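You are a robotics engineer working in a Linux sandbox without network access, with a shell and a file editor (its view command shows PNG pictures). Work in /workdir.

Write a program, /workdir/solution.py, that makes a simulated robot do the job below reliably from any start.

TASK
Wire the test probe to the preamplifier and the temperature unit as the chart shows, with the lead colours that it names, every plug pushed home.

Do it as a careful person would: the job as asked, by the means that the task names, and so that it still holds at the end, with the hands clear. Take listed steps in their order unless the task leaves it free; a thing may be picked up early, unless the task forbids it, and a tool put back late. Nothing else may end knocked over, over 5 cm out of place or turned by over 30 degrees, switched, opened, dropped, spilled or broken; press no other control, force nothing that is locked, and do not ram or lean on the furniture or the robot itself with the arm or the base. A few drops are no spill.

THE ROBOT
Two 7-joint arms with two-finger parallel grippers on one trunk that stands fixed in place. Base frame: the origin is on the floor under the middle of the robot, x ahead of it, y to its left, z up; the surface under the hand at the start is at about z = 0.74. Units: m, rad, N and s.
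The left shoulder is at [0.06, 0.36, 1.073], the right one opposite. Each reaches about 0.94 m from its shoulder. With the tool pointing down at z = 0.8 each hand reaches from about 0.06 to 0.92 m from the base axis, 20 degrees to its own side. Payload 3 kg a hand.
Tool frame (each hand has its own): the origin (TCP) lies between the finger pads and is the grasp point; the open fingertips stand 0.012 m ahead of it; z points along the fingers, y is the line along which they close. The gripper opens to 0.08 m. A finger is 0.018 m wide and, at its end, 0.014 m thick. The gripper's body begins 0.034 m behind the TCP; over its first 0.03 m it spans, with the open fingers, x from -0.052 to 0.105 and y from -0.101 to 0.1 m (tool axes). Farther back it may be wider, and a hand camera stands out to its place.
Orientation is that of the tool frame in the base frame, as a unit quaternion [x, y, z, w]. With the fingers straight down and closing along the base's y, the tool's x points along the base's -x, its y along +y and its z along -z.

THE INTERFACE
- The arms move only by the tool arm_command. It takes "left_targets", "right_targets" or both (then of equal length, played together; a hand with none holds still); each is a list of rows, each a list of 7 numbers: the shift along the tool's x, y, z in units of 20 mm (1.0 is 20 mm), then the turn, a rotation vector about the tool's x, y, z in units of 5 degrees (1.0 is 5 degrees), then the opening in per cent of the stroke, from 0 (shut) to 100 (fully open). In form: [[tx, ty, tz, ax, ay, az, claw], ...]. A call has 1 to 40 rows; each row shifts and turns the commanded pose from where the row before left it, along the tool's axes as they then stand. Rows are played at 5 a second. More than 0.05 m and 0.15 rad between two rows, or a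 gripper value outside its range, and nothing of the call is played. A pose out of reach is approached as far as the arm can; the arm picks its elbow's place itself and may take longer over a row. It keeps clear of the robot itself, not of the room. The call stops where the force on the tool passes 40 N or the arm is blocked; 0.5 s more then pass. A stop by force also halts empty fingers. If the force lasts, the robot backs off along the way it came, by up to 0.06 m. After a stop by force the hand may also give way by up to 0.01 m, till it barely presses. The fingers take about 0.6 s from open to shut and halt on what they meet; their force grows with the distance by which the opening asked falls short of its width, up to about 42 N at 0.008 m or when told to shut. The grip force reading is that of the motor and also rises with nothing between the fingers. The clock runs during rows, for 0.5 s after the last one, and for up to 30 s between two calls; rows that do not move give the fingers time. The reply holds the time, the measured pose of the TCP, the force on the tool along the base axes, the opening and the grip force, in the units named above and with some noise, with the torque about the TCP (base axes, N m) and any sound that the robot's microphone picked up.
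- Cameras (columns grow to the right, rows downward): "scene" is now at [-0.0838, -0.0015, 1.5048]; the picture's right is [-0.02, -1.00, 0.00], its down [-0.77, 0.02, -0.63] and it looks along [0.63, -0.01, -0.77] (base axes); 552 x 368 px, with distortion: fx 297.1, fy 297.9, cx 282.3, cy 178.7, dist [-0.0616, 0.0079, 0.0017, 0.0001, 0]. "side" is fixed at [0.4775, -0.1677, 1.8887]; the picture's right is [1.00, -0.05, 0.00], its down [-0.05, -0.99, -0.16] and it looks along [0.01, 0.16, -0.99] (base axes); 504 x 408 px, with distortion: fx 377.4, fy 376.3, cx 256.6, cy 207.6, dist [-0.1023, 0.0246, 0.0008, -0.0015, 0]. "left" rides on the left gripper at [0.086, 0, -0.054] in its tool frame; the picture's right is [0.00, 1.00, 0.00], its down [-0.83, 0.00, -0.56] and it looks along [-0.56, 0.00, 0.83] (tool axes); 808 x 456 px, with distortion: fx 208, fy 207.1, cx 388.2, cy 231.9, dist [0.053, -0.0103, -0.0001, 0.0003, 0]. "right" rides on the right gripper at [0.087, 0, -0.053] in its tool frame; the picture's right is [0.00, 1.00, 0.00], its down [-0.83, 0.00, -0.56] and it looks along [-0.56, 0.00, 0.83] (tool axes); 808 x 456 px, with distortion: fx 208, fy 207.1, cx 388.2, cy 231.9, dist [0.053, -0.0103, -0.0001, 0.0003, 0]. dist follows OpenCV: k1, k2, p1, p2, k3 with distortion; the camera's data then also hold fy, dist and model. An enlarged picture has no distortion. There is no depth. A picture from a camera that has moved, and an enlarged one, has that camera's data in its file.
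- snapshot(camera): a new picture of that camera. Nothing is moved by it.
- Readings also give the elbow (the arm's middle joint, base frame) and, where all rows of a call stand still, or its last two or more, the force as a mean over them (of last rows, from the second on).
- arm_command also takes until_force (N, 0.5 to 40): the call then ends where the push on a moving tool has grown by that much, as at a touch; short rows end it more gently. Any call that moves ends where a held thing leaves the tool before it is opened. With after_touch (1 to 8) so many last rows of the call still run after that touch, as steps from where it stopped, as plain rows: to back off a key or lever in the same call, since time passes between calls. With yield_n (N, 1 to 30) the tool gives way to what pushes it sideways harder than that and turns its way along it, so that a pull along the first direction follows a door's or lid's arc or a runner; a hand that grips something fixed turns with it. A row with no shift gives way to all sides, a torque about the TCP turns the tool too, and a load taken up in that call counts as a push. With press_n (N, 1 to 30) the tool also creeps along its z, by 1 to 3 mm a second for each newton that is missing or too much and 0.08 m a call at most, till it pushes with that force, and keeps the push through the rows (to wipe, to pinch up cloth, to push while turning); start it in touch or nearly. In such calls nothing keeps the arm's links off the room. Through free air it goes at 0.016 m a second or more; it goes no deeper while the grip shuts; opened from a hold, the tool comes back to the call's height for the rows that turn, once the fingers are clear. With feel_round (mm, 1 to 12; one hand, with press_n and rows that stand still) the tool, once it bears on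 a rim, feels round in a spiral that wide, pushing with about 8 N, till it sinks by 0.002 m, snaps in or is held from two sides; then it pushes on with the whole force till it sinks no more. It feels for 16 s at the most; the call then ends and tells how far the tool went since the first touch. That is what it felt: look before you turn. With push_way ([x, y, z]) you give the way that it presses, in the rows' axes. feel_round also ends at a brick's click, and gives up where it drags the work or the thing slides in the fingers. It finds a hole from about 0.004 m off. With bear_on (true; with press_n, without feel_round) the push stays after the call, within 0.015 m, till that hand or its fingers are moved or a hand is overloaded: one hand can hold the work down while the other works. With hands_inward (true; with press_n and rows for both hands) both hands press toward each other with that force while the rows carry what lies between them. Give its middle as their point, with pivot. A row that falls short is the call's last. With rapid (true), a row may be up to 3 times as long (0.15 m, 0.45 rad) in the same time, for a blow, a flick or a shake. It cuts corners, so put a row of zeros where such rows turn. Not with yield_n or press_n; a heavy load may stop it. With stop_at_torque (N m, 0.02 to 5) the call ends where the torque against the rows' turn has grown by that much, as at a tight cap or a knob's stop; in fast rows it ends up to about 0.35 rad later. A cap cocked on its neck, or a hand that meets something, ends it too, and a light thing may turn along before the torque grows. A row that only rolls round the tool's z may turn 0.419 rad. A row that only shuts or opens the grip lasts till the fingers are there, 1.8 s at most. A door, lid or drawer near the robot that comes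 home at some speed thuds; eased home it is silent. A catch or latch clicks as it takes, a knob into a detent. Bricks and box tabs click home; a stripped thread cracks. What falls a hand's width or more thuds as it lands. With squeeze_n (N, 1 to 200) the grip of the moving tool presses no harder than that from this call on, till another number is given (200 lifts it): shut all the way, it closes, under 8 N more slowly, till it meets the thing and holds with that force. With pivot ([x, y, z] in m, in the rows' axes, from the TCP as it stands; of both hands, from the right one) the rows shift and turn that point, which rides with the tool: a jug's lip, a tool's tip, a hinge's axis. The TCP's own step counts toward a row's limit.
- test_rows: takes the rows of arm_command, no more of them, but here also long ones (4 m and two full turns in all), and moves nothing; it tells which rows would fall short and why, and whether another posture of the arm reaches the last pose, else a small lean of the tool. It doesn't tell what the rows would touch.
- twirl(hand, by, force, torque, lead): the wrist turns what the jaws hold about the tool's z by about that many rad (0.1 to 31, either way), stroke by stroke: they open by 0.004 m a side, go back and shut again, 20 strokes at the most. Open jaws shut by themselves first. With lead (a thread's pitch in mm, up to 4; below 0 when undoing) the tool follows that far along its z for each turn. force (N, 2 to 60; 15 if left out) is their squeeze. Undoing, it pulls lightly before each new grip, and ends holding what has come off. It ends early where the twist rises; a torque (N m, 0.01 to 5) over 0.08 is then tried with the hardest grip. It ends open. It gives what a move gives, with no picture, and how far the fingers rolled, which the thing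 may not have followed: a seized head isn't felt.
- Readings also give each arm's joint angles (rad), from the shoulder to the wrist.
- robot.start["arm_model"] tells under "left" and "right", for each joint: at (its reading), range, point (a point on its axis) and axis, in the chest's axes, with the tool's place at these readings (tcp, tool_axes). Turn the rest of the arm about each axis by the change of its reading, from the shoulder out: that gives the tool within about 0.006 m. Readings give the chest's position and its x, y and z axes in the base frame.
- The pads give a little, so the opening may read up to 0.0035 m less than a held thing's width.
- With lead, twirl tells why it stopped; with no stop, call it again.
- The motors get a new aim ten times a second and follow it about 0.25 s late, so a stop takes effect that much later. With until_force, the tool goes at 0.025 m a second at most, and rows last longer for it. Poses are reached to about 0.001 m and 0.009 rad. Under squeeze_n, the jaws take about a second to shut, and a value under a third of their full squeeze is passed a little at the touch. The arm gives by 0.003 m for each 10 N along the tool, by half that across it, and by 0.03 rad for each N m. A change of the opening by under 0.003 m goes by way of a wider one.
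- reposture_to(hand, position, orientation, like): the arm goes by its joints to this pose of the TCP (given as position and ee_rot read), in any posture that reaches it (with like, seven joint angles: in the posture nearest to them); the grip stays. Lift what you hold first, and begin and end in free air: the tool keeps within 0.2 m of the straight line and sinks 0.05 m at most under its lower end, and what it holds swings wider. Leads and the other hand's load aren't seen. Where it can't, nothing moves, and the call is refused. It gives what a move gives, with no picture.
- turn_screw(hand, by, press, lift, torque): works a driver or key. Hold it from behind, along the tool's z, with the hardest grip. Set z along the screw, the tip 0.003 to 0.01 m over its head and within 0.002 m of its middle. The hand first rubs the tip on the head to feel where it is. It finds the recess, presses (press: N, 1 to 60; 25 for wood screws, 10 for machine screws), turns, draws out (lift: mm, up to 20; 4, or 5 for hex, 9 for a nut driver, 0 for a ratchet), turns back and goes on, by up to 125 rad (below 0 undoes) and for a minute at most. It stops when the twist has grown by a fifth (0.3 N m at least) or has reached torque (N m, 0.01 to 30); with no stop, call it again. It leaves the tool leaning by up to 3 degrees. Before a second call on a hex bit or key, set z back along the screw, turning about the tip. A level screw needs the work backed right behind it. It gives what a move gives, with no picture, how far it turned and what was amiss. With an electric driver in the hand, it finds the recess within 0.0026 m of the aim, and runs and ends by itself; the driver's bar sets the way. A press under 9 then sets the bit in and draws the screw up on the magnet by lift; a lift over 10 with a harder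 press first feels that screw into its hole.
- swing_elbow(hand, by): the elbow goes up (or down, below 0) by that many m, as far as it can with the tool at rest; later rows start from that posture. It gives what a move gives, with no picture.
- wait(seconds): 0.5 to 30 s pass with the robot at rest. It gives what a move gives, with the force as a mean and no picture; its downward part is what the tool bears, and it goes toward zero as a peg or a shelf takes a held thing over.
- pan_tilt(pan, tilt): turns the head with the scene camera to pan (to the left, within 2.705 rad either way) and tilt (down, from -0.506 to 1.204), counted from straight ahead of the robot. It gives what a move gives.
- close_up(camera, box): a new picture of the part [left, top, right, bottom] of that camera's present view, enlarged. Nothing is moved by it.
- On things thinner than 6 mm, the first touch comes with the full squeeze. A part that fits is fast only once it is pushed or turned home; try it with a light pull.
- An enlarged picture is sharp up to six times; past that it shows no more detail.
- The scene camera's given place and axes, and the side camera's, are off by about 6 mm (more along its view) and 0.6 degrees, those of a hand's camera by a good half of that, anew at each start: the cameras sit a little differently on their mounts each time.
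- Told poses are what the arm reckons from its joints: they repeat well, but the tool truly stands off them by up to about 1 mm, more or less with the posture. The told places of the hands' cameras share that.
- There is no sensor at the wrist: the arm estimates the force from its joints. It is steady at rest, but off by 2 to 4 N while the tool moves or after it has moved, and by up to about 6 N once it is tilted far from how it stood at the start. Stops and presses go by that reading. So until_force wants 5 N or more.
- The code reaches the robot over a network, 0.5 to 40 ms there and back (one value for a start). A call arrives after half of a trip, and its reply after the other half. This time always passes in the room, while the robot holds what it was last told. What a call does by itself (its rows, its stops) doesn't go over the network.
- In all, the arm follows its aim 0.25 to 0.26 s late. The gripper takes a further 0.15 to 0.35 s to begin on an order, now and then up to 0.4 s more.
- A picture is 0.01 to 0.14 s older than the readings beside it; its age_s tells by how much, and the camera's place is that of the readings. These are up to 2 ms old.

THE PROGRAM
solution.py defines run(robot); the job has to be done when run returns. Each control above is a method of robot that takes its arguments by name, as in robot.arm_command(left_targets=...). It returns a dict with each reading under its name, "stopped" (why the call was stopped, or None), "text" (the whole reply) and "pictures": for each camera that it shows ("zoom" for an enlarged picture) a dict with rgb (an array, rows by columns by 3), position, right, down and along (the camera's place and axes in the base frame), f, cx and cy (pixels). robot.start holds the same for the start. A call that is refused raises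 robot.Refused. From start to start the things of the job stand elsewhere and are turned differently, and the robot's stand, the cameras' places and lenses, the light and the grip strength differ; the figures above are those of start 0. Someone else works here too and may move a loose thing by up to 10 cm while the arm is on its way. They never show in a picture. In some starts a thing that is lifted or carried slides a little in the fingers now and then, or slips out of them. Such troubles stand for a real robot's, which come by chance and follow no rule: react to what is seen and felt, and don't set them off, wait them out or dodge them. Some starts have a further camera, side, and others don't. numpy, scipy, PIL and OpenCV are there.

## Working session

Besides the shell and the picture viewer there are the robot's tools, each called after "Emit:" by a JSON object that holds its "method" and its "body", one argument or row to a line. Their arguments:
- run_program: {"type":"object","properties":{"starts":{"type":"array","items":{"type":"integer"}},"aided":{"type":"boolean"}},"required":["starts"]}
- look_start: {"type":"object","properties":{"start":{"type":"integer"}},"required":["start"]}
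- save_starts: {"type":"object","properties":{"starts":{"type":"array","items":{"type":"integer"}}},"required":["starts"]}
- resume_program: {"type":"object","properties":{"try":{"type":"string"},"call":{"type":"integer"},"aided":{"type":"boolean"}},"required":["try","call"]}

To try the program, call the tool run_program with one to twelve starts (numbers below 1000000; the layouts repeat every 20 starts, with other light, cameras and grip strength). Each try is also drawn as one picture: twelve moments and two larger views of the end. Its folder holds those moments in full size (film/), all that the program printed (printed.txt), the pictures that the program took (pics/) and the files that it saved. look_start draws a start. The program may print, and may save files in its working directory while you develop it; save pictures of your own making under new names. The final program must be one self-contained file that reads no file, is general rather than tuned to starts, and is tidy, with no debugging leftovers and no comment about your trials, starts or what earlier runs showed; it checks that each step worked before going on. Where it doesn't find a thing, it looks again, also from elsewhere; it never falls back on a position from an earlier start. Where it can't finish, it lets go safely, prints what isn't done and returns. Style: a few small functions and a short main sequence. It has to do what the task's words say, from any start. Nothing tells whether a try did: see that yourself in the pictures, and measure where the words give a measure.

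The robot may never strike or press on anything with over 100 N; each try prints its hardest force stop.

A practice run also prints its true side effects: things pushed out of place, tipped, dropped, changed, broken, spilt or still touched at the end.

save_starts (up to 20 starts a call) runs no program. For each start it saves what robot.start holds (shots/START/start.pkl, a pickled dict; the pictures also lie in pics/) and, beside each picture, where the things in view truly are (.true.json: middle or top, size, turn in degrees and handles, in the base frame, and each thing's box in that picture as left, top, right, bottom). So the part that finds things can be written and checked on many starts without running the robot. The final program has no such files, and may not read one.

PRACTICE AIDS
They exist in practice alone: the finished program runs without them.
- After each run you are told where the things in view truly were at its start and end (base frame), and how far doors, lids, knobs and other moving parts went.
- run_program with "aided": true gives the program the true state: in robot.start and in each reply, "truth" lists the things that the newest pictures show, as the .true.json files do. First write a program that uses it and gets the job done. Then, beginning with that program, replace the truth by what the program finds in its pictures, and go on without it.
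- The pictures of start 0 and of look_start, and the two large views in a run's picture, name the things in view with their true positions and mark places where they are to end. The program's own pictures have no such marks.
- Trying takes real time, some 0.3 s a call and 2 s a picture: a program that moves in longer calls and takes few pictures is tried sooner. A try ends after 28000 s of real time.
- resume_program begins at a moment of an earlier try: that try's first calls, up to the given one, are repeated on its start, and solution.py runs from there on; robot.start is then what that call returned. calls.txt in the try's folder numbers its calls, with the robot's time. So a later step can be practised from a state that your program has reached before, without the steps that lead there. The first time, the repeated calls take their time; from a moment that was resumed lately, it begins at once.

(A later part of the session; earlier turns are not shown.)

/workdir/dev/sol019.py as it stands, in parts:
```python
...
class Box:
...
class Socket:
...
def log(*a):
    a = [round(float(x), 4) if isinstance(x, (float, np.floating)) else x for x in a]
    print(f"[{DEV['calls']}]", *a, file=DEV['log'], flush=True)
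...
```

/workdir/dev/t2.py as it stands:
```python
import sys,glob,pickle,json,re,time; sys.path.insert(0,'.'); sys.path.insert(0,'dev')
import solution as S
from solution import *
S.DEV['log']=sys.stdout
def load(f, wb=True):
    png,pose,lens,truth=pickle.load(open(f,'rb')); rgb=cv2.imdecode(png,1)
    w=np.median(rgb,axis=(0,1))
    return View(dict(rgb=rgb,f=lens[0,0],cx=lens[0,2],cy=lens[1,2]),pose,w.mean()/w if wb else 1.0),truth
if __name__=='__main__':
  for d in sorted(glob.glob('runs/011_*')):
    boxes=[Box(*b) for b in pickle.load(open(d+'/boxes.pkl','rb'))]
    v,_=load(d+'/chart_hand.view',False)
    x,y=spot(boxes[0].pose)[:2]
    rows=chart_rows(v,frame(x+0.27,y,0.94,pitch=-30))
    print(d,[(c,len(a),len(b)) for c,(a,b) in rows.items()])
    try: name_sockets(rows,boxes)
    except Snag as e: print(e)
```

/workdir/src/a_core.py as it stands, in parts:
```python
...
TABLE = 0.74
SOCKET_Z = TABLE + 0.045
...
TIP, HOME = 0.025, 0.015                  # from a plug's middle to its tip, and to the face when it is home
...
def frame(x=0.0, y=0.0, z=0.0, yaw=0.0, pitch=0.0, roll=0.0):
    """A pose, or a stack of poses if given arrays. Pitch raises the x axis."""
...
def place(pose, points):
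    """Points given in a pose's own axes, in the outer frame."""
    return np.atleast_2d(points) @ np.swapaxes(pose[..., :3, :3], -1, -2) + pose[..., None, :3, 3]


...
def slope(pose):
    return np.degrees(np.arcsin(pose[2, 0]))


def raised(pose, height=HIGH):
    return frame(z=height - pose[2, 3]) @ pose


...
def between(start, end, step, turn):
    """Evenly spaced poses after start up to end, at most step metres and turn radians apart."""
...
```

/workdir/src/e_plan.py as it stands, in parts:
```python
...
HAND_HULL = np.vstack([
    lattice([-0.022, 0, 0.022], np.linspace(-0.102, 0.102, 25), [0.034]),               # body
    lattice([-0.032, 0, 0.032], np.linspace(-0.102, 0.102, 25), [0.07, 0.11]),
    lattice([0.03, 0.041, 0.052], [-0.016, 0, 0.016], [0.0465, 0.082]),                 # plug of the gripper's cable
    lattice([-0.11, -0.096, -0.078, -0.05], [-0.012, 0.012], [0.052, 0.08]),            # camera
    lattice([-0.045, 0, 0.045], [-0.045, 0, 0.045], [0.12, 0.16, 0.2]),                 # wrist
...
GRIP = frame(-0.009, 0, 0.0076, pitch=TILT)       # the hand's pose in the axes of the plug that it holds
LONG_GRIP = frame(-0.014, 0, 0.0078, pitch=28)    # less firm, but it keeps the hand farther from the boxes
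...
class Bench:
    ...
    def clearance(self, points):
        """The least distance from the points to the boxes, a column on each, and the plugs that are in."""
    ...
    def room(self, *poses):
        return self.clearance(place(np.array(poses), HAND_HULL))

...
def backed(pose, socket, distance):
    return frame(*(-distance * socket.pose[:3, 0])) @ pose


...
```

```bash
cd /workdir; dev/pl.sh 022/35 143 166 2>/dev/null | head -60; source dev/sh.fn; sh 022_start35 150 166; cat dev/pl.sh dev/sq.sh; ls runs/022_start35
```

```text
[149] MEASURE 0.7482 p-2.9 0.4926 clutter 0.0 T[-0.5 0.9 -0.2] y179 tilt90;[149] FLAT 0.7480 p-0.0 0.4834 T[-0.9 0.7 0. ] y180 tilt90;STOP[0.1 -1. -0.2];[166] SNAG the right arm did not arrive (stopped in row 9 (right hand): the force on the tool passed its limit at 40 N (the readings are from after the stop); the commanded pose is now the measured one);


[150] t=242.3 r (0.4930 -0.3466 0.7759 y25.2 p28.3 r-0.0) F=[ 0.5 -1.3 0.6] w=0.0357 q=[-1.9, -0.7, 2.1, 2.6, 2.2, 0.7, -2.1] 
[151] t=243.1 r (0.4920 -0.3453 0.7762 y25.2 p28.2 r-0.1) F=[ 0.2 -0.3 -0.2] w=0.0357 q=[-1.9, -0.7, 2.1, 2.6, 2.2, 0.7, -2.1] 
[152] t=244.6 r (0.4922 -0.3452 0.7594 y25.3 p28.2 r-0.0) F=[ 0.4 -1.1 -0.4] w=0.0357 q=[-1.9, -0.8, 2.2, 2.6, 2.2, 0.7, -2.1] 
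[153] t=245.9 r (0.4921 -0.3450 0.7558 y25.3 p28.2 r-0.0) F=[ 0.2 -0.5 -0.3] w=0.0357 q=[-1.9, -0.8, 2.2, 2.5, 2.2, 0.7, -2.1] 
[154] t=247.4 r (0.4922 -0.3450 0.7559 y25.2 p27.8 r0.3) F=[ 1. -0.4 0.2] w=0.015 q=[-1.9, -0.8, 2.2, 2.5, 2.2, 0.7, -2.1] 
[155] t=252.6 r (0.4915 -0.3457 0.8722 y25.2 p27.8 r0.3) F=[ 1.1 -0.8 -1.5] w=0.015 q=[-1.6, -0.3, 1.7, 2.7, 1.8, 0.4, -1.9] 
[155] LAID (0.502 -0.340 0.864 y-156 t90) (0.563 -0.221 0.785 y4 t91)
[156] t=257.8 r (0.5719 -0.2685 0.9044 y-35.1 p23.4 r0.3) F=[-1.2 -0.7 -0.9] w=0.015 q=[-1.4, -0.9, 1.8, 2.4, 1.1, 0.5, 0.2] 
[158] t=260.2 r (0.5897 -0.2865 0.8729 y-54.5 p21.3 r43.9) F=[0.9 0. 0.2] w=0.015 q=[-1.7, -0.7, 1.9, 2.4, 2.5, 0.6, -0.9] 
[159] t=264.1 r (0.5894 -0.2858 0.7966 y-54.4 p21.2 r44.0) F=[ 0.1 -1. -0.2] w=0.015 q=[-1.8, -0.9, 2.1, 2.4, 2.7, 0.7, -1.0] stopped in row 9 (right hand): the force on the tool passed its limit at 4
[160] t=267.7 r (0.5890 -0.2855 0.8710 y-54.4 p21.3 r44.1) F=[-0.6 -0.7 -0.9] w=0.015 q=[-1.7, -0.7, 1.9, 2.4, 2.5, 0.6, -0.9] 
[160] PLACE red (0.4964 -0.3451 0.7480 y0.0 p-0.0 r0.0) 1.2213
[161] t=272.2 r (0.5128 -0.3452 0.8713 y-0.2 p28.0 r-0.1) F=[ 1.4 -1.5 -0.7] w=0.015 q=[-1.5, -0.8, 1.8, 2.6, 1.9, 0.6, -1.2] 
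[162] t=277.0 r (0.4829 -0.3454 0.7701 y-0.3 p28.0 r0.1) F=[ 0.9 -0.4 0.7] w=0.015 q=[-1.6, -1.0, 2.1, 2.6, 2.3, 0.7, -1.4] 
[163] t=278.1 r (0.4831 -0.3450 0.7608 y-0.2 p28.0 r-0.1) F=[-1.2 -0.7 0.5] w=0.015 q=[-1.6, -1.0, 2.1, 2.6, 2.4, 0.7, -1.5] 
[164] t=279.6 r (0.4828 -0.3454 0.7567 y-0.2 p28.0 r-0.1) F=[ 0.4 -0.4 0.6] w=0.015 q=[-1.6, -1.0, 2.1, 2.6, 2.4, 0.7, -1.5] 
[165] t=281.1 r (0.4829 -0.3451 0.7567 y0.1 p28.0 r-0.0) F=[ 0.6 -0.5 0.1] w=0.036 q=[-1.6, -1.0, 2.1, 2.6, 2.4, 0.7, -1.5] 
[166] t=283.1 r (0.4706 -0.3453 0.8717 y0.1 p27.9 r-0.0) F=[ 0.1 0.2 -0.9] w=0.036 q=[-1.3, -0.7, 1.7, 2.7, 2.0, 0.5, -1.3] 
[166] SNAG the right arm did not arrive (stopped in row 9 (right hand): the force on the tool passed its limit at 40 N (the readings are from after the stop); the commanded pose is now the measured on

#!/bin/bash
awk -v a=$2 -v b=$3 '{n=substr($1,2)+0} n>=a&&n<=b' runs/${1/\//_start}/log.txt | grep -E "push|SIGHT|FELT|stopped|STANCE|MEASURE|FLAT" | sed -E 's/^\[[0-9]+\] push //; s/ +$//; s/\[ +/[/; s/ +/ /g; s/SIGHT \(([^)]*)\) ([0-9.]+) true in hand/\nSIGHT \1 sc \2/; s/.*t=.*F=(\[[^]]*\]).*stopped.*/STOP\1/; s/(MEASURE|FLAT) \([-0-9. ]* (0\.7[0-9]*) y[-0-9.]* (p[-0-9.]*) r[-0-9.]*\)/\1 \2 \3/' | tr '\n' ';' | cut -c1-${W:-1300}; echo; echo
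#!/bin/bash
# sq.sh run [start]: short story of moves
for d in runs/$1_start${2:-*}; do echo "== $d $(tail -1 $d/printed.txt | cut -c1-100)"; grep -E "CHOOSE|SNAG|FELT|REDISCOVER|REPOSTURE|Error|passed|heard" $d/log.txt | grep -v "heard=[^ ]*snap" | sed -E 's/ p-?0.0 r-?0.0//g; s/0\.7480 //g; s/0\.7422 //; s/ skew 0(\.0)?//; s/ clutter 0.0 / /; s/ err=.*w=/ w=/; s/ q=\[[^]]*\]//; s/the force on the tool changed.*/force/; s/ 0\.78[0-9]+ y[-0-9.]+\)/)/; s/([0-9]\.[0-9]{3})[0-9]/\1/g' | cut -c1-${W:-130}; done
calls.txt
film
film.png
log.txt
pics
printed.txt
rec.pkl
sight1036_red.view
sight1074_red.view
sight1112_red.view
sight1150_red.view
sight1189_red.view
sight1273_red.view
sight493_red.view
sight531_red.view
sight569_red.view
sight688_yellow.view
sight737_yellow.view
sight80_red.view
sight828_green.view
sight878_green.view
sight933_blue.view
sight984_blue.view
solution.py
```

```bash
cd /workdir; dev/sq.sh 022 23 | grep -v REPO | cut -c1-200 | head -100; dev/sq.sh 022 21 | grep -v REPO | cut -c1-200 | head -60
```

```text
== runs/022_start23 Not done: these leads are not wired: green
[88] CHOOSE 0.228 right plug red (0.438 -0.017 y16.4) (0.579 -0.113)
[144] CHOOSE -9.019 right plug red (0.384 0.010 y38.7) (0.588 0.006)
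[193] CHOOSE 0.591 left plug blue (0.484 0.309 y22.8) (0.576 0.307)
[248] CHOOSE -8.914 left plug blue (0.485 0.182 y-19.6) skew 15 (0.587 0.104)
[301] CHOOSE 1.084 left plug yellow (0.507 0.079 y13.8) skew -15 (0.575 0.357)
[313] SNAG something is in the way of the fingers
[327] CHOOSE 3.095 left cable0.065 yellow (0.444 0.066 0.742 y10.3) None
[338] SNAG the fingers did not close on the one thing
[368] CHOOSE 2.575 right plug green (0.466 -0.241 y27.6) skew 30 (0.578 0.257)
[399] FELT t joints allow a turn about the tool's z of: [1.571, -4.712]
heard: snap
[419] CHOOSE -4.573 left RESTART green (0.564 0.255) clutter 0.101 (0.579 0.255 0.781 y2.2)
[426]    t=673.7 l (0.531 0.256 0.790 y1.9 p22.1 r-0.3) w=0.014  heard=pop
[468] CHOOSE -1.073 left RESTART green (0.564 0.256) clutter 0.111 (0.579 0.257 0.784 y2.0)
[475]    t=771.4 l (0.531 0.256 0.787 y1.6 p22.4 r-0.3) w=0.014  heard=pop
[517] CHOOSE 2.426 left RESTART green (0.563 0.256) clutter 0.104 (0.578 0.257 0.784 y1.8)
[524]    t=869.9 l (0.531 0.256 0.787 y2.0 p22.7 r-0.2) w=0.014  heard=pop
[569] CHOOSE 4.034 left plug yellow (0.507 0.080 y14.1) skew -15 (0.575 0.357)
[627] CHOOSE -4.302 left cable0.115 yellow (0.313 0.217 y-52.5) None
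[659] CHOOSE -5.602 left cable0.065 green (0.427 0.207 0.742 y-4.4) None
[665] SNAG another lead is in the way of the fingers
[679] CHOOSE -3.362 left cable0.085 green (0.404 0.213 y-11.9) clutter 0.018 None
[685] SNAG another lead is in the way of the fingers
[699] CHOOSE -3.091 left RESTART yellow (0.559 0.356) clutter 0.132 (0.574 0.357 0.785 y2.0)
[706]    t=1178.3 l (0.528 0.355 0.792 y2.0 p23.0 r-0.1) w=0.014  heard=pop
[751] CHOOSE -4.588 left plug green (0.500 0.219 y-14.3) skew 30 clutter 0.034 (0.586 0.156)
[757] SNAG another lead is in the way of the fingers
[771] CHOOSE -1.985 left cable0.105 yellow (0.441 0.138 y-40.8) clutter 0.018 None
[777] SNAG another lead is in the way of the fingers
[791] CHOOSE 0.908 left RESTART yellow (0.559 0.356) (0.574 0.357 0.785 y2.0)
[798]    t=1335.9 l (0.526 0.356 0.792 y1.5 p23.0 r0.2) w=0.014  heard=pop
[843] CHOOSE -2.019 left plug yellow (0.444 0.089 y-32.5) skew -30 clutter 0.067 (0.588 0.056)
[849] SNAG another lead is in the way of the fingers
[863] CHOOSE -2.288 left plug green (0.501 0.223 y-13.4) skew 30 clutter 0.030 (0.586 0.156)
[887] SNAG there is no room for the hand
[901] CHOOSE 1.220 left cable0.125 yellow (0.349 0.168 y-50.0) clutter 0.034 None
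[911] SNAG something is in the way of the fingers
[925] CHOOSE 1.283 left plug yellow (0.445 0.090 y-38.0) skew -15 clutter 0.086 (0.587 0.056)
[978] CHOOSE 7.925 left RESTART green (0.563 0.256) (0.578 0.257 0.785 y2.0)
[985]    t=1630.8 l (0.534 0.255 0.793 y2.4 p22.9 r-0.4) w=0.014  heard=pop
[1018] SNAG the left arm did not arrive (out of reach)
[1019] SNAG the left arm did not arrive (out of reach)
[1020] SNAG the left arm did not arrive (out of reach)
[1035] CHOOSE -4.214 left plug green (0.469 0.170 y-17.1) clutter 0.024 (0.587 0.155)
[1041] SNAG the plug is no longer there
[1057] CHOOSE -1.423 left plug green (0.470 0.171 y-17.9) skew 15 clutter 0.040 (0.587 0.155)
[1070] SNAG the fingers did not close on the one thing
[1084] CHOOSE 12.425 left RESTART green (0.563 0.256) clutter 0.114 (0.578 0.257 0.784 y1.8)
[1091]    t=1799.2 l (0.533 0.256 0.791 y2.1 p22.8 r0.2) w=0.014  heard=pop
[1137] CHOOSE 15.925 left RESTART green (0.563 0.256) clutter 0.101 (0.578 0.257 0.784 y1.9)
[1144]    t=1902.2 l (0.533 0.254 0.792 y1.5 p23.4 r0.0) w=0.014  heard=pop
[1191] CHOOSE -0.884 right plug green (0.422 0.179 y-13.7) skew -15 clutter 0.052 (0.587 0.155)
[1197] SNAG another lead is in the way of the fingers
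[1212] CHOOSE 1.342 left cable0.065 green (0.360 0.196 0.742 y-17.3) None
[1223] SNAG the fingers did not close on the one thing
[1237] CHOOSE 20.425 left RESTART green (0.563 0.256) (0.578 0.257 0.784 y1.8)
[1244]    t=2058.7 l (0.531 0.255 0.791 y1.9 p22.8 r-0.2) w=0.014  heard=pop
== runs/022_start21 wired 15 moves 5 snags
[58] CHOOSE 0.143 right LONG red (0.500 0.049 y0.6) (0.627 -0.181)
[110] CHOOSE -8.974 right plug red (0.537 -0.047 y2.1) (0.634 -0.060)
[161] CHOOSE 0.523 left plug blue (0.450 0.056 y-22.2) (0.632 0.259)
[215] CHOOSE -8.996 left plug blue (0.515 0.089 y-33.4) (0.634 0.040)
[273] CHOOSE 1.828 right plug green (0.540 -0.314 y1.1) (0.633 0.209)
[327] CHOOSE -9.019 left plug green (0.509 0.132 y-4.7) (0.633 0.089)
[386] CHOOSE 0.959 left plug yellow (0.449 -0.026 y75.6) (0.631 0.309)
[443] CHOOSE -4.533 left RESTART yellow (0.614 0.309) (0.629 0.309 0.784 y1.8)
[450]    t=753.2 l (0.583 0.308 0.791 y1.8 p22.6 r-0.2) w=0.014  heard=pop
[496] CHOOSE -6.067 left plug yellow (0.457 0.225 y-115.6) skew -15 (0.634 -0.009)
[527]    t=901.7 l (0.607 -0.011 0.793 y0.7 p13.9 r-0.2) w=0.014 stopped in row 3 (left hand): the force on the tool passed its li
[549]    t=931.1 l (0.608 -0.011 0.795 y0.8 p12.4 r-0.1) w=0.014 stopped in row 2 (left hand): the force on the tool passed its li
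[559] SNAG the plug did not go in
[575] CHOOSE -0.533 left RESTART yellow (0.614 0.309) clutter 0.117 (0.629 0.310 0.784 y1.7)
[582]    t=993.0 l (0.584 0.308 0.792 y1.4 p23.3 r0.7) w=0.014  heard=pop
[627] CHOOSE -2.687 right plug yellow (0.385 0.213 y-15.4) skew 30 clutter 0.092 (0.636 -0.011)
[633] SNAG another lead is in the way of the fingers
[647] CHOOSE -1.832 left cable0.055 yellow (0.333 0.230 0.744 y-29.9) clutter 0.074 None
[653] SNAG another lead is in the way of the fingers
[669] CHOOSE -0.028 right plug yellow (0.385 0.212 y-15.8) skew 15 clutter 0.089 (0.636 -0.011)
[675] SNAG another lead is in the way of the fingers
[689] CHOOSE 2.480 left cable0.055 yellow (0.336 0.233 0.744 y-48.9) clutter 0.077 None
[699] SNAG something is in the way of the fingers
[715] CHOOSE 3.374 right plug yellow (0.385 0.213 y-18.7) skew 15 clutter 0.095 (0.636 -0.011)
```

View /workdir/runs/022_start35/film.png

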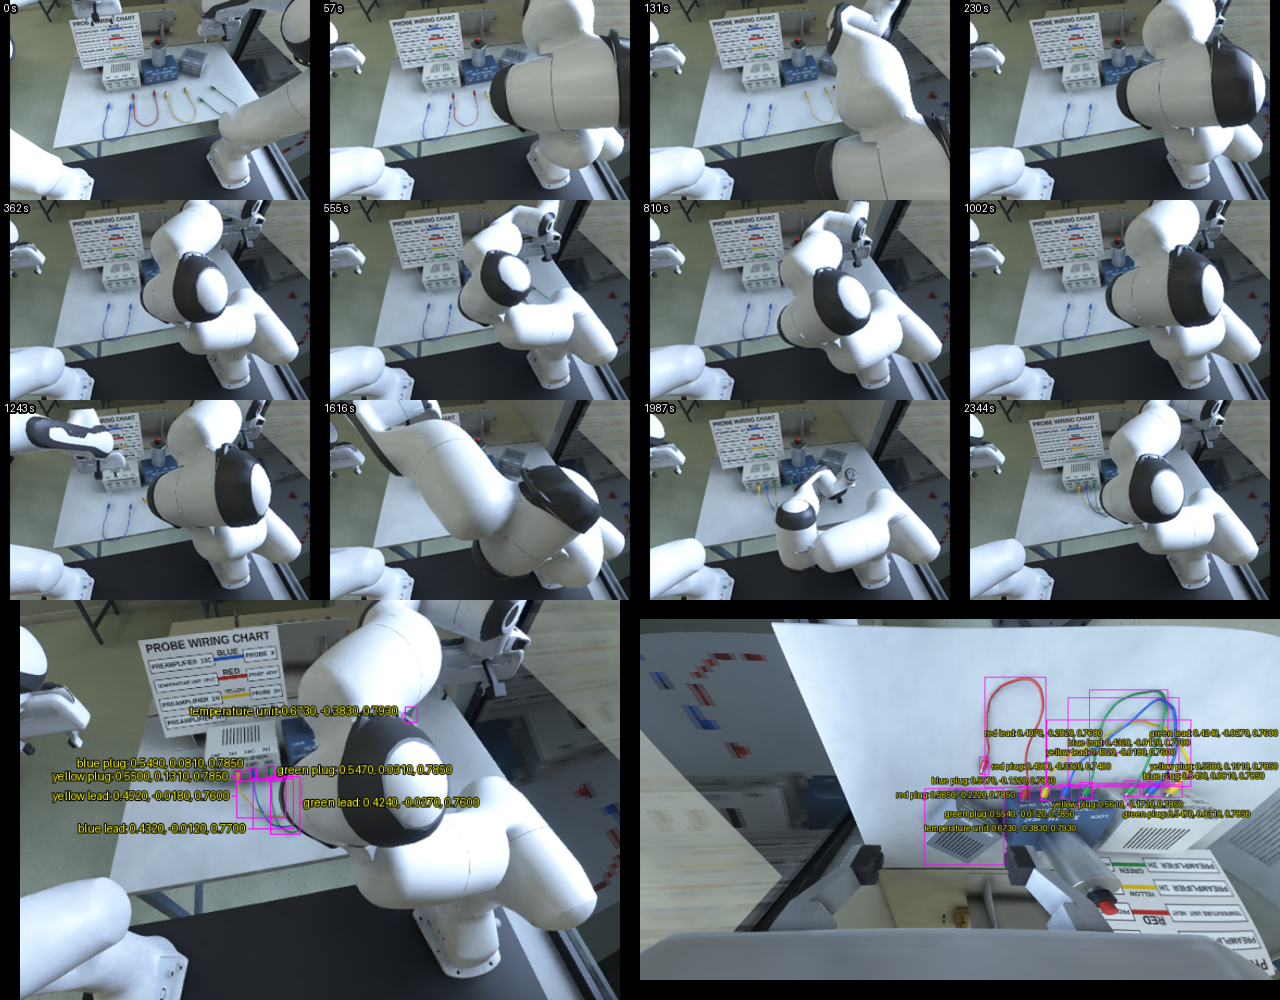

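```bash
cd /workdir; grep -E "align|group" runs/022_start35/log.txt | head -12; ls shots | tr '\n' ' '; ls shots/15/pics shots/15; python3 -c "
import json,glob
f=glob.glob('shots/15/pics/*scene*.true.json')[0]
print(open(f).read()[:3000])"
```

```text
[26] group 4 (0.5667 0.1048 0.7850 y-1.7 p-0.0 r0.0)
[31] align 4 4 4 rms 0.0139 (0.5664 0.1054 0.7860 y-2.0 p-0.0 r0.0)
[31] group 4 (0.5732 -0.1460 0.7850 y4.0 p-0.0 r0.0)
[36] align 4 4 4 rms 0.1379 (0.5733 -0.1459 0.7855 y4.2 p-0.0 r0.0)
[36] group 2 (0.6130 -0.3397 0.7850 y-36.1 p-0.0 r0.0)
[41] align 2 2 2 rms 0.0117 (0.6130 -0.3394 0.7848 y-35.3 p-0.0 r0.0)
[77] align 19 18 18 rms 0.0829 (0.5744 -0.1464 0.7844 y4.1 p-0.0 r0.0)
[157] align 13 12 12 rms 0.0022 (0.6135 -0.3401 0.7846 y-35.5 p-0.0 r0.0)
[194] align 13 12 12 rms 0.0002 (0.6131 -0.3403 0.7850 y-35.1 p-0.0 r0.0)
[231] align 13 12 12 rms 0.0024 (0.6133 -0.3399 0.7845 y-35.2 p-0.0 r0.0)
[268] align 13 12 12 rms 0.0806 (0.6130 -0.3397 0.7847 y-35.5 p-0.0 r0.0)
[305] align 13 12 12 rms 0.0018 (0.6129 -0.3397 0.7847 y-35.5 p-0.0 r0.0)
0 1 10 11 12 13 14 15 16 17 18 19 2 3 4 5 6 7 8 9 shots/15:
pics
start.pkl

shots/15/pics:
000_left.json
000_left.png
000_left.true.json
000_right.json
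000_right.png
000_right.true.json
000_scene.json
000_scene.png
000_scene.true.json
000_side.json
000_side.png
000_side.true.json
{"time_s": 0.0, "things": [{"name": "blue lead", "centre": [0.311, 0.163, 0.743], "corners": [[0.244, 0.128, 0.742], [0.402, 0.076, 0.748], [0.43, 0.204, 0.748], [0.259, 0.222, 0.742]], "top_z": 0.748, "box": [158, 191, 202, 250]}, {"name": "blue plug", "centre": [0.452, 0.199, 0.748], "size": [0.016, 0.016, 0.05], "yaw": -102.0, "tilt": 90, "foot_top_z": [0.74, 0.756], "box": [159, 185, 164, 198]}, {"name": "blue plug", "centre": [0.424, 0.071, 0.748], "size": [0.016, 0.016, 0.05], "yaw": -102.0, "tilt": 90, "foot_top_z": [0.74, 0.756], "box": [196, 180, 201, 191]}, {"name": "red lead", "centre": [0.366, -0.012, 0.743], "corners": [[0.299, -0.053, 0.742], [0.472, -0.081, 0.748], [0.475, 0.051, 0.748], [0.318, 0.043, 0.742]], "top_z": 0.748, "box": [201, 161, 246, 213]}, {"name": "red plug", "centre": [0.497, 0.051, 0.748], "size": [0.016, 0.016, 0.05], "yaw": -91.0, "tilt": 90, "foot_top_z": [0.74, 0.756], "box": [197, 162, 202, 173]}, {"name": "red plug", "centre": [0.495, -0.081, 0.748], "size": [0.016, 0.016, 0.05], "yaw": -91.0, "tilt": 90, "foot_top_z": [0.74, 0.756], "box": [230, 152, 237, 162]}, {"name": "yellow lead", "centre": [0.344, -0.228, 0.743], "corners": [[0.277, -0.194, 0.742], [0.295, -0.285, 0.742], [0.457, -0.285, 0.748], [0.445, -0.153, 0.748]], "top_z": 0.748, "box": [256, 148, 305, 195]}, {"name": "yellow plug", "centre": [0.468, -0.151, 0.748], "size": [0.016, 0.016, 0.05], "yaw": -85.0, "tilt": 90, "foot_top_z": [0.74, 0.756], "box": [249, 151, 257, 161]}, {"name": "yellow plug", "centre": [0.479, -0.283, 0.748], "size": [0.016, 0.016, 0.05], "yaw": -85.0, "tilt": 90, "foot_top_z": [0.74, 0.756], "box": [280, 139, 287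, 148]}, {"name": "green lead", "centre": [0.318, -0.478, 0.743], "corners": [[0.238, -0.479, 0.742], [0.29, -0.553, 0.742], [0.444, -0.475, 0.748], [0.372, -0.365, 0.748]], "top_z": 0.748, "box": [315, 136, 368, 173]}, {"name": "green plug", "centre": [0.391, -0.352, 0.748], "size": [0.016, 0.016, 0.05], "yaw": -57.0, "tilt": 90, "foot_top_z": [0.74, 0.756], "box": [303, 151, 315, 158]}, {"name": "green plug", "centre": [0.463, -0.463, 0.748], "size": [0.016, 0.016, 0.05], "yaw": -57.0, "tilt": 90, "foot_top_z": [0.74, 0.756], "box": [321, 130, 331, 136]}, {"name": "temperature unit", "centre": [0.673, -0.383, 0.793], "size": [0.16, 0.15, 0.107], "yaw": -125.0, "tilt": 0, "foot_top_z": [0.74, 0.847], "box": [264, 74, 309, 120]}, {"name": "test probe", "centre": [0.643, -0.141, 0.88], "size": [0.22, 0.14, 0.28], "yaw": -86.0, "tilt": 0, "foot_top_z": [0.74, 1.02], "box": [200, 63, 268, 148]}]}
```

```bash
cd /workdir; grep -E "stopped in row 9" runs/022_start35/log.txt | grep -v SNAG | cut -c1-190 | head -12; grep -E "STANCE|SIGHT" runs/022_start35/log.txt | cut -c1-150 | sed -n 1,14p; cat dev/tail.py | head -80; python3 - <<'E'
import pickle
r=pickle.load(open('runs/022_start35/rec.pkl','rb'))
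print(type(r), len(r))
try:
    print(r[5].keys() if isinstance(r[5],dict) else r[5])
except Exception as e: print(e)
E
```

```text
[159]    t=264.1 r (0.5894 -0.2858 0.7966 y-54.4 p21.2 r44.0) err=[0. 0. 0.] F=[ 0.1 -1.  -0.2] w=0.015 q=[-1.8, -0.9, 2.1, 2.4, 2.7, 0.7, -1.0] stopped in row 9 (right hand): the force on t
[196]    t=329.3 r (0.5874 -0.2861 0.7940 y-53.8 p21.2 r44.1) err=[0. 0. 0.] F=[ 0.4 -0.9 -0.2] w=0.015 q=[-1.6, -1.2, 2.0, 2.4, 2.7, 0.9, -0.7] stopped in row 9 (right hand): the force on t
[233]    t=392.5 r (0.5878 -0.2854 0.7950 y-53.9 p20.8 r43.7) err=[0. 0. 0.] F=[-0.2 -0.9  1. ] w=0.015 q=[-1.6, -1.3, 2.0, 2.4, 2.7, 0.9, -0.6] stopped in row 9 (right hand): the force on t
[270]    t=459.1 r (0.5880 -0.2848 0.7959 y-54.4 p21.1 r43.6) err=[0. 0. 0.] F=[-1.  -0.9 -0.4] w=0.015 q=[-1.6, -1.3, 2.0, 2.4, 2.7, 0.9, -0.6] stopped in row 9 (right hand): the force on t
[307]    t=527.0 r (0.5886 -0.2851 0.7956 y-54.6 p21.2 r43.9) err=[0. 0. 0.] F=[-1.1 -0.2  2.3] w=0.015 q=[-1.6, -1.3, 2.0, 2.4, 2.7, 0.9, -0.6] stopped in row 9 (right hand): the force on t
[344]    t=590.7 r (0.5888 -0.2853 0.7973 y-54.0 p21.3 r42.8) err=[0. 0. 0.] F=[ 0.  -1.   0.8] w=0.015 q=[-1.6, -1.2, 2.0, 2.4, 2.6, 0.9, -0.6] stopped in row 9 (right hand): the force on t
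[381]    t=653.8 r (0.5870 -0.2850 0.7939 y-54.1 p20.9 r43.5) err=[0. 0. 0.] F=[ 0.1 -1.1 -0.3] w=0.015 q=[-1.6, -1.3, 2.0, 2.4, 2.7, 0.9, -0.6] stopped in row 9 (right hand): the force on t
[418]    t=718.7 r (0.5887 -0.2870 0.7950 y-54.2 p21.1 r43.9) err=[0. 0. 0.] F=[-0.8 -0.5  0.5] w=0.015 q=[-1.6, -1.2, 2.0, 2.4, 2.7, 0.9, -0.7] stopped in row 9 (right hand): the force on t
[455]    t=780.6 r (0.5886 -0.2847 0.7968 y-54.7 p21.2 r43.1) err=[0. 0. 0.] F=[-0.8 -0.9 -0.5] w=0.015 q=[-1.6, -1.2, 2.0, 2.4, 2.7, 0.8, -0.7] stopped in row 9 (right hand): the force on t
[606]    t=1033.7 r (0.5859 -0.2853 0.7929 y-54.4 p20.8 r43.9) err=[0. 0. 0.] F=[-0.2 -0.7 -1.2] w=0.015 q=[-1.8, -1.0, 2.1, 2.4, 2.7, 0.8, -0.9] stopped in row 9 (right hand): the force on 
[643]    t=1100.1 r (0.5858 -0.2869 0.7925 y-54.2 p21.1 r43.6) err=[0. 0. 0.] F=[-0.7 -0.3 -0.8] w=0.015 q=[0.6, 0.5, -0.4, 2.3, 2.8, 0.5, -1.7] stopped in row 9 (right hand): the force on t
[785]    t=1351.1 r (0.5870 -0.2862 0.7938 y-54.1 p21.3 r43.6) err=[0. 0. 0.] F=[-0.1  0.7 -0.5] w=0.015 q=[-1.6, -1.3, 2.0, 2.4, 2.7, 0.9, -0.6] stopped in row 9 (right hand): the force on 
[80] SIGHT (0.0000 0.0000 0.0003 y0.0 p-0.0 r0.0) 1.4811 true in hand T[-1.  -0.3 -0. ] y-0 tilt91
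[80] STANCE (0.5558 -0.2230 0.7920 y4.1 p23.0 r0.0) 0.0063
[493] SIGHT (0.0000 0.0000 -0.0005 y0.0 p-0.0 r0.0) 1.2377 true in hand T[-0.1 -0.5 -0.6] y-180 tilt90
[493] STANCE (0.6068 -0.2984 0.7903 y-54.2 p21.1 r43.5) -0.0028
[531] SIGHT (-0.0000 0.0000 -0.0005 y0.0 p1.0 r0.0) 1.2532 true in hand T[-0.5 -0.2 -0.6] y-177 tilt91
[531] STANCE (0.6057 -0.2982 0.7906 y-54.0 p21.1 r43.5) -0.0025
[569] SIGHT (-0.0000 0.0000 -0.0003 y0.0 p4.0 r0.0) 1.2618 true in hand T[-1.5 -1.1 -0.3] y-174 tilt92
[569] STANCE (0.6063 -0.2992 0.7912 y-53.0 p20.0 r43.2) -0.0019
[688] SIGHT (-0.0000 0.0000 0.0010 y0.0 p2.0 r0.0) 1.5302 true in hand T[-0.6 -0.3  0.3] y-0 tilt93
[688] STANCE (0.5518 -0.1727 0.7923 y4.3 p23.0 r0.0) 0.0058
[737] SIGHT (-0.0001 0.0000 0.0003 y0.0 p7.0 r0.0) 1.3405 true in hand T[-0.1  0.3  0.3] y178 tilt94
[737] STANCE (0.5432 0.1311 0.7935 y-1.9 p18.5 r0.0) 0.0032
[828] SIGHT (-0.0000 0.0000 -0.0005 y0.0 p1.0 r0.0) 1.2517 true in hand T[-0.5 -0.8 -0.9] y-0 tilt92
[828] STANCE (0.5432 -0.0722 0.7937 y4.5 p23.0 r0.0) 0.0063

# ======================== development only
import pickle as _pickle, traceback as _tb, time as _time
np.set_printoptions(precision=4, suppress=True, linewidth=200)
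DEV = dict(log=None, n=0, truth={}, calls=0, dir='.', text='')
def log(*a):
    a = [round(float(x), 4) if isinstance(x, (float, np.floating)) else x for x in a]
    print(f"[{DEV['calls']}]", *a, file=DEV['log'], flush=True)
def pp(pose):
    y, p, r = Rotation.from_matrix(pose[:3, :3]).as_euler('ZYX', degrees=True)
    return f"({pose[0,3]:.4f} {pose[1,3]:.4f} {pose[2,3]:.4f} y{y:.1f} p{-p:.1f} r{r:.1f})"
def log_reply(hand, r):
    extra = ' '.join(f'{k}={r[k]}' for k in r if k not in DEV['keys'] and k != 'truth' and 'allow a turn' not in k and 'mean' not in k and 'stop' not in k)
    log(f"   t={r['time']:.1f} {hand.side[0]} {pp(hand.pose)} err={np.round((spot(hand.pose)-spot(hand.goal))*1000,1)} F={np.round(hand.force,1)} w={hand.width} q={np.round(r[hand.side+'_joint angles'],1).tolist()} {(r['stopped'] or '')[:90]} {extra}")
def save_image(name, im):
    im = np.clip(im, 0, 255).astype(np.uint8)
    DEV['n'] += 1
    cv2.imwrite(f"{DEV['dir']}/d{DEV['calls']:03d}_{name}.jpg", im[..., ::-1] if im.ndim == 3 else im)
def true_pose(t):
    return frame(*t['centre'], t['yaw'] + 90, 0)
class Recorder:
    def __init__(s, robot):
        s._r = robot; s.start = robot.start; s.Refused = robot.Refused
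        s._f = open('rec.pkl', 'wb'); s._put('start', {}, robot.start)
    def _put(s, name, kw, r):
        r = dict(r); r['pictures'] = {c: dict(p, rgb=cv2.imencode('.png', p['rgb'])[1]) for c, p in r.get('pictures', {}).items()}
        _pickle.dump((name, kw, r), s._f); s._f.flush()
    def __getattr__(s, name):
        def call(**kw):
            DEV['calls'] += 1
            r = getattr(s._r, name)(**kw); s._put(name, kw, r)
            if 'truth' in r: DEV['truth'] = r['truth']
            DEV['text'] = r.get('text', ''); DEV['reply'] = r
            return r
        return call
_run = run
def run(robot):
    DEV['keys'] = set(robot.start); DEV['calls'] = 0
    if type(robot).__name__ != 'Replay':
        DEV['log'] = open('log.txt', 'w'); robot = Recorder(robot)
    t0 = _time.process_time()
    try: _run(robot)
    except Exception:
        log(_tb.format_exc()); print(_tb.format_exc()[-600:])
    log('cpu', _time.process_time() - t0)
def truth_of(colour, pose):
    ts = [t for t in DEV['truth'] if t['name'] == colour + ' plug']
    if not ts: return 'no truth'
    t = min(ts, key=lambda t: norm(np.array(t['centre']) - spot(pose)))
    e = inv(pose) @ frame(*t['centre'], t['yaw'] + 90, 90 - t.get('tilt', 0))
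    return f"T{np.round(spot(e) * 1000, 1)} y{heading(e):.0f} tilt{t.get('tilt')}"
def keep(name, view, extra=None):
    _pickle.dump((cv2.imencode('.png', view.rgb.clip(0, 255).astype(np.uint8))[1], view.pose, view.lens, (DEV['truth'], extra)), open(f"{DEV['dir']}/{name}.view", 'wb'))
def truths(colour):
    return ' '.join(f"({t['centre'][0]:.3f} {t['centre'][1]:.3f} {t['centre'][2]:.3f} y{(t['yaw']+270)%360-180:.0f} t{t.get('tilt')})" for t in DEV['truth'] if t['name'] == colour + ' plug')
<class 'tuple'> 3
tuple index out of range
```

```bash
cd /workdir; cat dev/t14.py | head -60; cat dev/build.py; ls runs | tr '\n' ' '
```

```text
import sys; sys.path.insert(0,'dev')
from t2 import *
def benches():
    for n in range(20):
        th={}
        for f in glob.glob(f'shots/{n}/**/*.true.json',recursive=True):
            j=json.load(open(f)); j=j if isinstance(j,list) else j.get('things',j)
            for t in j: th[t['name']]=t
        try: boxes=[Box(frame(*th[k]['centre'][:2],SOCKET_Z,th[k]['yaw']+90)@frame(-0.075),c) for k,c in (('preamplifier',4),('test probe',4),('temperature unit',2))]
        except KeyError as e: print(n,'missing',e); continue
        p,q,t=boxes
        socks=[Socket(p,0.025,'yellow'),Socket(p,-0.025,'blue'),Socket(p,-0.075,'green'),Socket(q,0.075,'green'),Socket(q,0.025,'blue'),Socket(q,-0.025,'yellow'),Socket(q,-0.075,'red'),Socket(t,0.035,'red')]
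        yield n,Bench([],boxes,socks)
def st(bench,socket,grip):
    def posed(roll): return socket.pose@frame(-HOME,roll=roll)@grip
    def room(roll):
        home=posed(roll); ready=backed(home,socket,0.022)
        way=[raised(ready),*between(raised(ready),ready,0.015,1),backed(home,socket,0.011),home]
        return min(bench.room(*way),place(home,HAND_HULL)[:,2].min()-TABLE-0.004)
    r=max(range(-40,41,2),key=lambda r:min(room(r),0.008)-0.00002*abs(r))
    return r,room(r)
if __name__=='__main__':
  for n,b in benches():
    out=''
    for i,s in enumerate(b.sockets):
        for o in b.sockets: o.wired=o is not s
        r,m=st(b,s,GRIP)
        if r or m<0.005:
            out+=f'  s{i}: '+'|'.join('%d %.1f'%((lambda x:(x[0],x[1]*1000))(st(b,s,g))) for g in (GRIP,frame(-0.013,0,0.0076,pitch=26),frame(-0.014,0,0.0078,pitch=28),frame(-0.012,0,0.0078,pitch=30)))
    print(n,out)
import sys, re, glob
# build.py [final] [files...]
args = sys.argv[1:]
final = 'final' in args
files = [a for a in args if a.endswith('.py')] or sorted(glob.glob('src/*.py'))
src = ''.join(open(f).read() for f in files)
if final:
    src = ''.join(l for l in src.splitlines(True) if not l.lstrip().startswith('#D')).rstrip() + '\n'
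else:
    src = re.sub(r'^(\s*)#D ', r'\1', src, flags=re.M) + open('dev/tail.py').read()
open('solution.py', 'w').write(src)
print(len(src.splitlines()), 'lines')
002_start0 003_start0 004_start0 004_start3 004_start4 004_start8 005_start0 006_start0 007_start0 008_start0 008_start15 009_start8 010_start8 011_start0 011_start1 011_start10 011_start12 011_start15 011_start19 011_start2 011_start3 011_start5 011_start7 012_start0 012_start4 013_start0 013_start1 014_start0 014_start1 015_start0 015_start1 015_start2 015_start3 016_start10 016_start11 016_start4 016_start5 016_start6 016_start7 016_start8 016_start9 017_start5 018_start9 019_start10 019_start12 019_start13 019_start19 019_start5 019_start6 020_start13 020_start3 021_start14 021_start19 022_start20 022_start21 022_start22 022_start23 022_start35 022_start36 022_start37 022_start38 
```

```bash
cd /workdir; cat > dev/lay.py <<'E'
import re,glob,sys,json
out={}
for d in sorted(glob.glob('runs/0*_start*')):
    n=int(d.split('start')[1])%20
    try: L=open(d+'/log.txt').read().splitlines()
    except: continue
    b=[]
    for l in L:
        m=re.match(r'\[\d+\] align (4 4 4|2 2 2) rms \S+ \((\S+) (\S+) \S+ y(\S+)',l)
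        if m: b.append((float(m[2]),float(m[3]),float(m[4]),int(m[1][0])))
    if len(b)==3: out[n]=sorted(b,key=lambda x:-x[1])
for n in sorted(out): print(n,out[n])
json.dump(out,open('dev/layouts.json','w'))
E
python3 dev/lay.py
```

```text
0 [(0.6256, 0.1704, 8.0, 4), (0.6376, -0.0937, 5.6, 4), (0.6526, -0.3032, -14.8, 2)]
1 [(0.6313, 0.2847, 1.7, 4), (0.6343, 0.0148, 0.4, 4), (0.6201, -0.2157, -13.0, 2)]
2 [(0.5699, 0.2291, 9.4, 4), (0.5934, -0.0117, -1.6, 4), (0.5939, -0.2481, -7.5, 2)]
3 [(0.5759, 0.3326, 1.3, 4), (0.5884, 0.0819, 0.2, 4), (0.5848, -0.1491, 0.9, 2)]
4 [(0.5709, 0.1797, -5.4, 4), (0.5847, -0.0846, 0.2, 4), (0.5712, -0.3229, -4.9, 2)]
5 [(0.614, 0.268, -3.0, 4), (0.6074, 0.0142, 2.0, 4), (0.6438, -0.2132, -14.3, 2)]
6 [(0.5636, 0.2758, 0.4, 4), (0.5809, 0.0177, -4.4, 4), (0.6266, -0.2001, -19.7, 2)]
7 [(0.5874, 0.2689, -2.7, 4), (0.5948, 0.0114, 3.5, 4), (0.5904, -0.1967, -18.1, 2)]
8 [(0.6786, 0.2273, 2.7, 4), (0.6957, -0.0277, -1.1, 4), (0.7377, -0.253, 0.8, 2)]
9 [(0.5618, 0.1311, 5.5, 4), (0.5756, -0.1187, 4.2, 4), (0.5806, -0.356, -2.5, 2)]
10 [(0.5646, 0.1648, 0.1, 4), (0.5853, -0.0851, -0.1, 4), (0.6636, -0.2924, -10.7, 2)]
11 [(0.7261, 0.2845, 9.8, 4), (0.7091, 0.0327, -0.1, 4), (0.7456, -0.1916, 0.0, 2)]
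12 [(0.7172, 0.2995, 4.4, 4), (0.7185, 0.0481, 2.3, 4), (0.7145, -0.1667, 3.2, 2)]
13 [(0.6856, 0.2086, 0.3, 4), (0.6936, -0.0355, 2.8, 4), (0.7176, -0.2485, 2.9, 2)]
14 [(0.6211, 0.1158, 3.6, 4), (0.6072, -0.1381, 0.6, 4), (0.6486, -0.3474, -0.8, 2)]
15 [(0.5664, 0.1054, -2.0, 4), (0.5733, -0.1459, 4.2, 4), (0.613, -0.3394, -35.3, 2)]
16 [(0.7097, 0.1198, 1.9, 4), (0.7277, -0.1282, -1.7, 4), (0.7197, -0.3568, 2.9, 2)]
17 [(0.6144, 0.2147, 0.4, 4), (0.6354, -0.0271, -1.4, 4), (0.6228, -0.2533, -2.0, 2)]
18 [(0.6156, 0.13, 4.2, 4), (0.6242, -0.1362, 8.4, 4), (0.6617, -0.3537, -23.8, 2)]
19 [(0.6676, 0.102, 7.0, 4), (0.6881, -0.1446, -3.5, 4), (0.7287, -0.353, -23.0, 2)]
```

```bash
cd /workdir; python3 dev/build.py >/dev/null; head -20 dev/t2.py; cat > dev/t20.py <<'E'
import sys; sys.path.insert(0,'dev')
from t2 import *
L=json.load(open('dev/layouts.json'))
def bench_of(b):
    boxes=[Box(frame(x,y,SOCKET_Z,a),c) for x,y,a,c in b]
    p,q,t=boxes
    socks=[Socket(p,0.025,'yellow'),Socket(p,-0.025,'blue'),Socket(p,-0.075,'green'),Socket(q,0.075,'green'),Socket(q,0.025,'blue'),Socket(q,-0.025,'yellow'),Socket(q,-0.075,'red'),Socket(t,0.035,'red')]
    return Bench([],boxes,socks)
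if __name__=='__main__':
    b=bench_of(L['15']); s=b.sockets[-1]
    for wired in (False,True):
      b.sockets[-2].wired=wired
      for g in (GRIP,LONG_GRIP,frame(-0.012,0,0.0078,pitch=15),frame(-0.014,0,0.0078,pitch=20),frame(-0.014,0,0.0078,pitch=35)):
        out=''
        for roll in (24,28,32,36,38,40,42):
            home=s.pose@frame(-HOME,roll=roll)@g; ready=backed(home,s,0.022)
            out+=' | %d: h%.1f r%.1f d%.1f T%.1f'%(roll,1000*b.room(home),1000*b.room(ready),1000*b.room(*between(raised(ready),ready,0.005,1)),1000*(place(home,HAND_HULL)[:,2].min()-TABLE))
        print(round(slope(g)),out)
    home=s.pose@frame(-HOME,roll=40)@LONG_GRIP; ready=backed(home,s,0.022)
    for pose in (home,ready):
        d=[b.clearance(p[None]) for p in place(pose,HAND_HULL)]
        for i in np.argsort(d)[:5]: print(HAND_HULL[i],round(d[i]*1000,1),place(pose,HAND_HULL[i]))
E
python3 dev/t20.py
```

```text
import sys,glob,pickle,json,re,time; sys.path.insert(0,'.'); sys.path.insert(0,'dev')
import solution as S
from solution import *
S.DEV['log']=sys.stdout
def load(f, wb=True):
    png,pose,lens,truth=pickle.load(open(f,'rb')); rgb=cv2.imdecode(png,1)
    w=np.median(rgb,axis=(0,1))
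    return View(dict(rgb=rgb,f=lens[0,0],cx=lens[0,2],cy=lens[1,2]),pose,w.mean()/w if wb else 1.0),truth
if __name__=='__main__':
  for d in sorted(glob.glob('runs/011_*')):
    boxes=[Box(*b) for b in pickle.load(open(d+'/boxes.pkl','rb'))]
    v,_=load(d+'/chart_hand.view',False)
    x,y=spot(boxes[0].pose)[:2]
    rows=chart_rows(v,frame(x+0.27,y,0.94,pitch=-30))
    print(d,[(c,len(a),len(b)) for c,(a,b) in rows.items()])
    try: name_sockets(rows,boxes)
    except Snag as e: print(e)
23  | 24: h-10.1 r-10.1 d-10.1 T28.5 | 28: h-7.3 r-7.3 d-7.3 T23.9 | 32: h-5.7 r-4.8 d-4.8 T16.6 | 36: h-5.7 r-2.5 d-2.5 T9.6 | 38: h-5.7 r-1.5 d-1.5 T6.1 | 40: h-5.7 r-0.5 d-0.5 T2.6 | 42: h-5.7 r0.3 d0.3 T-0.7
28  | 24: h-12.7 r-9.2 d-9.2 T28.4 | 28: h-9.8 r-6.2 d-6.2 T21.4 | 32: h-7.2 r-3.9 d-3.9 T14.3 | 36: h-4.8 r-1.4 d-1.4 T7.3 | 38: h-3.7 r-0.1 d-0.1 T3.9 | 40: h-2.7 r1.2 d1.2 T0.5 | 42: h-1.8 r2.5 d2.5 T-2.8
15  | 24: h-8.1 r-7.3 d-7.3 T29.3 | 28: h-11.1 r-4.9 d-4.9 T27.8 | 32: h-11.2 r-2.4 d-2.4 T20.6 | 36: h-11.2 r0.1 d0.1 T13.3 | 38: h-11.2 r1.4 d1.4 T9.7 | 40: h-11.2 r2.8 d2.8 T6.2 | 42: h-11.2 r3.8 d3.8 T2.7
20  | 24: h-8.4 r-8.4 d-8.4 T28.9 | 28: h-5.6 r-5.6 d-5.6 T25.6 | 32: h-4.0 r-3.1 d-3.1 T18.3 | 36: h-4.0 r-1.0 d-1.0 T11.1 | 38: h-4.0 r0.0 d0.0 T7.6 | 40: h-4.0 r1.2 d1.2 T4.1 | 42: h-4.0 r2.8 d2.8 T0.7
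35  | 24: h-16.8 r-12.9 d-12.9 T24.6 | 28: h-13.7 r-9.7 d-9.7 T17.5 | 32: h-10.9 r-6.4 d-6.4 T10.5 | 36: h-8.4 r-3.4 d-3.4 T3.7 | 38: h-7.2 r-2.0 d-2.0 T0.4 | 40: h-6.1 r-0.6 d-0.6 T-2.9 | 42: h-5.1 r0.6 d0.6 T-6.1
23  | 24: h-10.1 r-10.1 d-10.1 T28.5 | 28: h-7.3 r-7.3 d-7.3 T23.9 | 32: h-5.7 r-4.8 d-4.8 T16.6 | 36: h-5.7 r-2.5 d-2.5 T9.6 | 38: h-5.7 r-1.5 d-1.5 T6.1 | 40: h-5.7 r-0.5 d-0.5 T2.6 | 42: h-5.7 r0.3 d0.3 T-0.7
28  | 24: h-12.7 r-9.2 d-9.2 T28.4 | 28: h-9.8 r-6.2 d-6.2 T21.4 | 32: h-7.2 r-3.9 d-3.9 T14.3 | 36: h-4.8 r-1.4 d-1.4 T7.3 | 38: h-3.7 r-0.1 d-0.1 T3.9 | 40: h-2.7 r1.2 d1.2 T0.5 | 42: h-1.8 r2.5 d2.5 T-2.8
15  | 24: h-8.1 r-7.3 d-7.3 T29.3 | 28: h-11.1 r-4.9 d-4.9 T27.8 | 32: h-11.2 r-2.4 d-2.4 T20.6 | 36: h-11.2 r0.1 d0.1 T13.3 | 38: h-11.2 r1.4 d1.4 T9.7 | 40: h-11.2 r2.8 d2.8 T6.2 | 42: h-11.2 r3.8 d3.8 T2.7
20  | 24: h-8.4 r-8.4 d-8.4 T28.9 | 28: h-5.6 r-5.6 d-5.6 T25.6 | 32: h-4.0 r-3.1 d-3.1 T18.3 | 36: h-4.0 r-1.0 d-1.0 T11.1 | 38: h-4.0 r0.0 d0.0 T7.6 | 40: h-4.0 r1.2 d1.2 T4.1 | 42: h-4.0 r2.8 d2.8 T0.7
35  | 24: h-16.8 r-12.9 d-12.9 T24.6 | 28: h-13.7 r-9.7 d-9.7 T17.5 | 32: h-10.9 r-6.4 d-6.4 T10.5 | 36: h-8.4 r-3.4 d-3.4 T3.7 | 38: h-7.2 r-2.0 d-2.0 T0.4 | 40: h-6.1 r-0.6 d-0.6 T-2.9 | 42: h-5.1 r0.6 d0.6 T-6.1
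[-0.022   0.0595  0.034 ] -2.7 [[ 0.5968 -0.2509  0.8443]]
[-0.11   0.012  0.052] 1.3 [[ 0.5149 -0.2174  0.7943]]
[-0.022  0.051  0.034] 1.4 [[ 0.593  -0.2562  0.8388]]
[-0.022  0.068  0.034] 2.8 [[ 0.6006 -0.2455  0.8498]]
[ 0.052  -0.016   0.0465] 4.9 [[ 0.5949 -0.3564  0.8308]]
[-0.022   0.0595  0.034 ] 1.2 [[ 0.5788 -0.2381  0.8443]]
[-0.01   0.039  0.023] 2.5 [[ 0.5842 -0.2579  0.828 ]]
[-0.022  0.068  0.034] 2.8 [[ 0.5826 -0.2328  0.8498]]
[0.    0.051 0.034] 4.9 [[ 0.5871 -0.2601  0.8468]]
[0.     0.0595 0.034 ] 5.2 [[ 0.5909 -0.2548  0.8522]]
```

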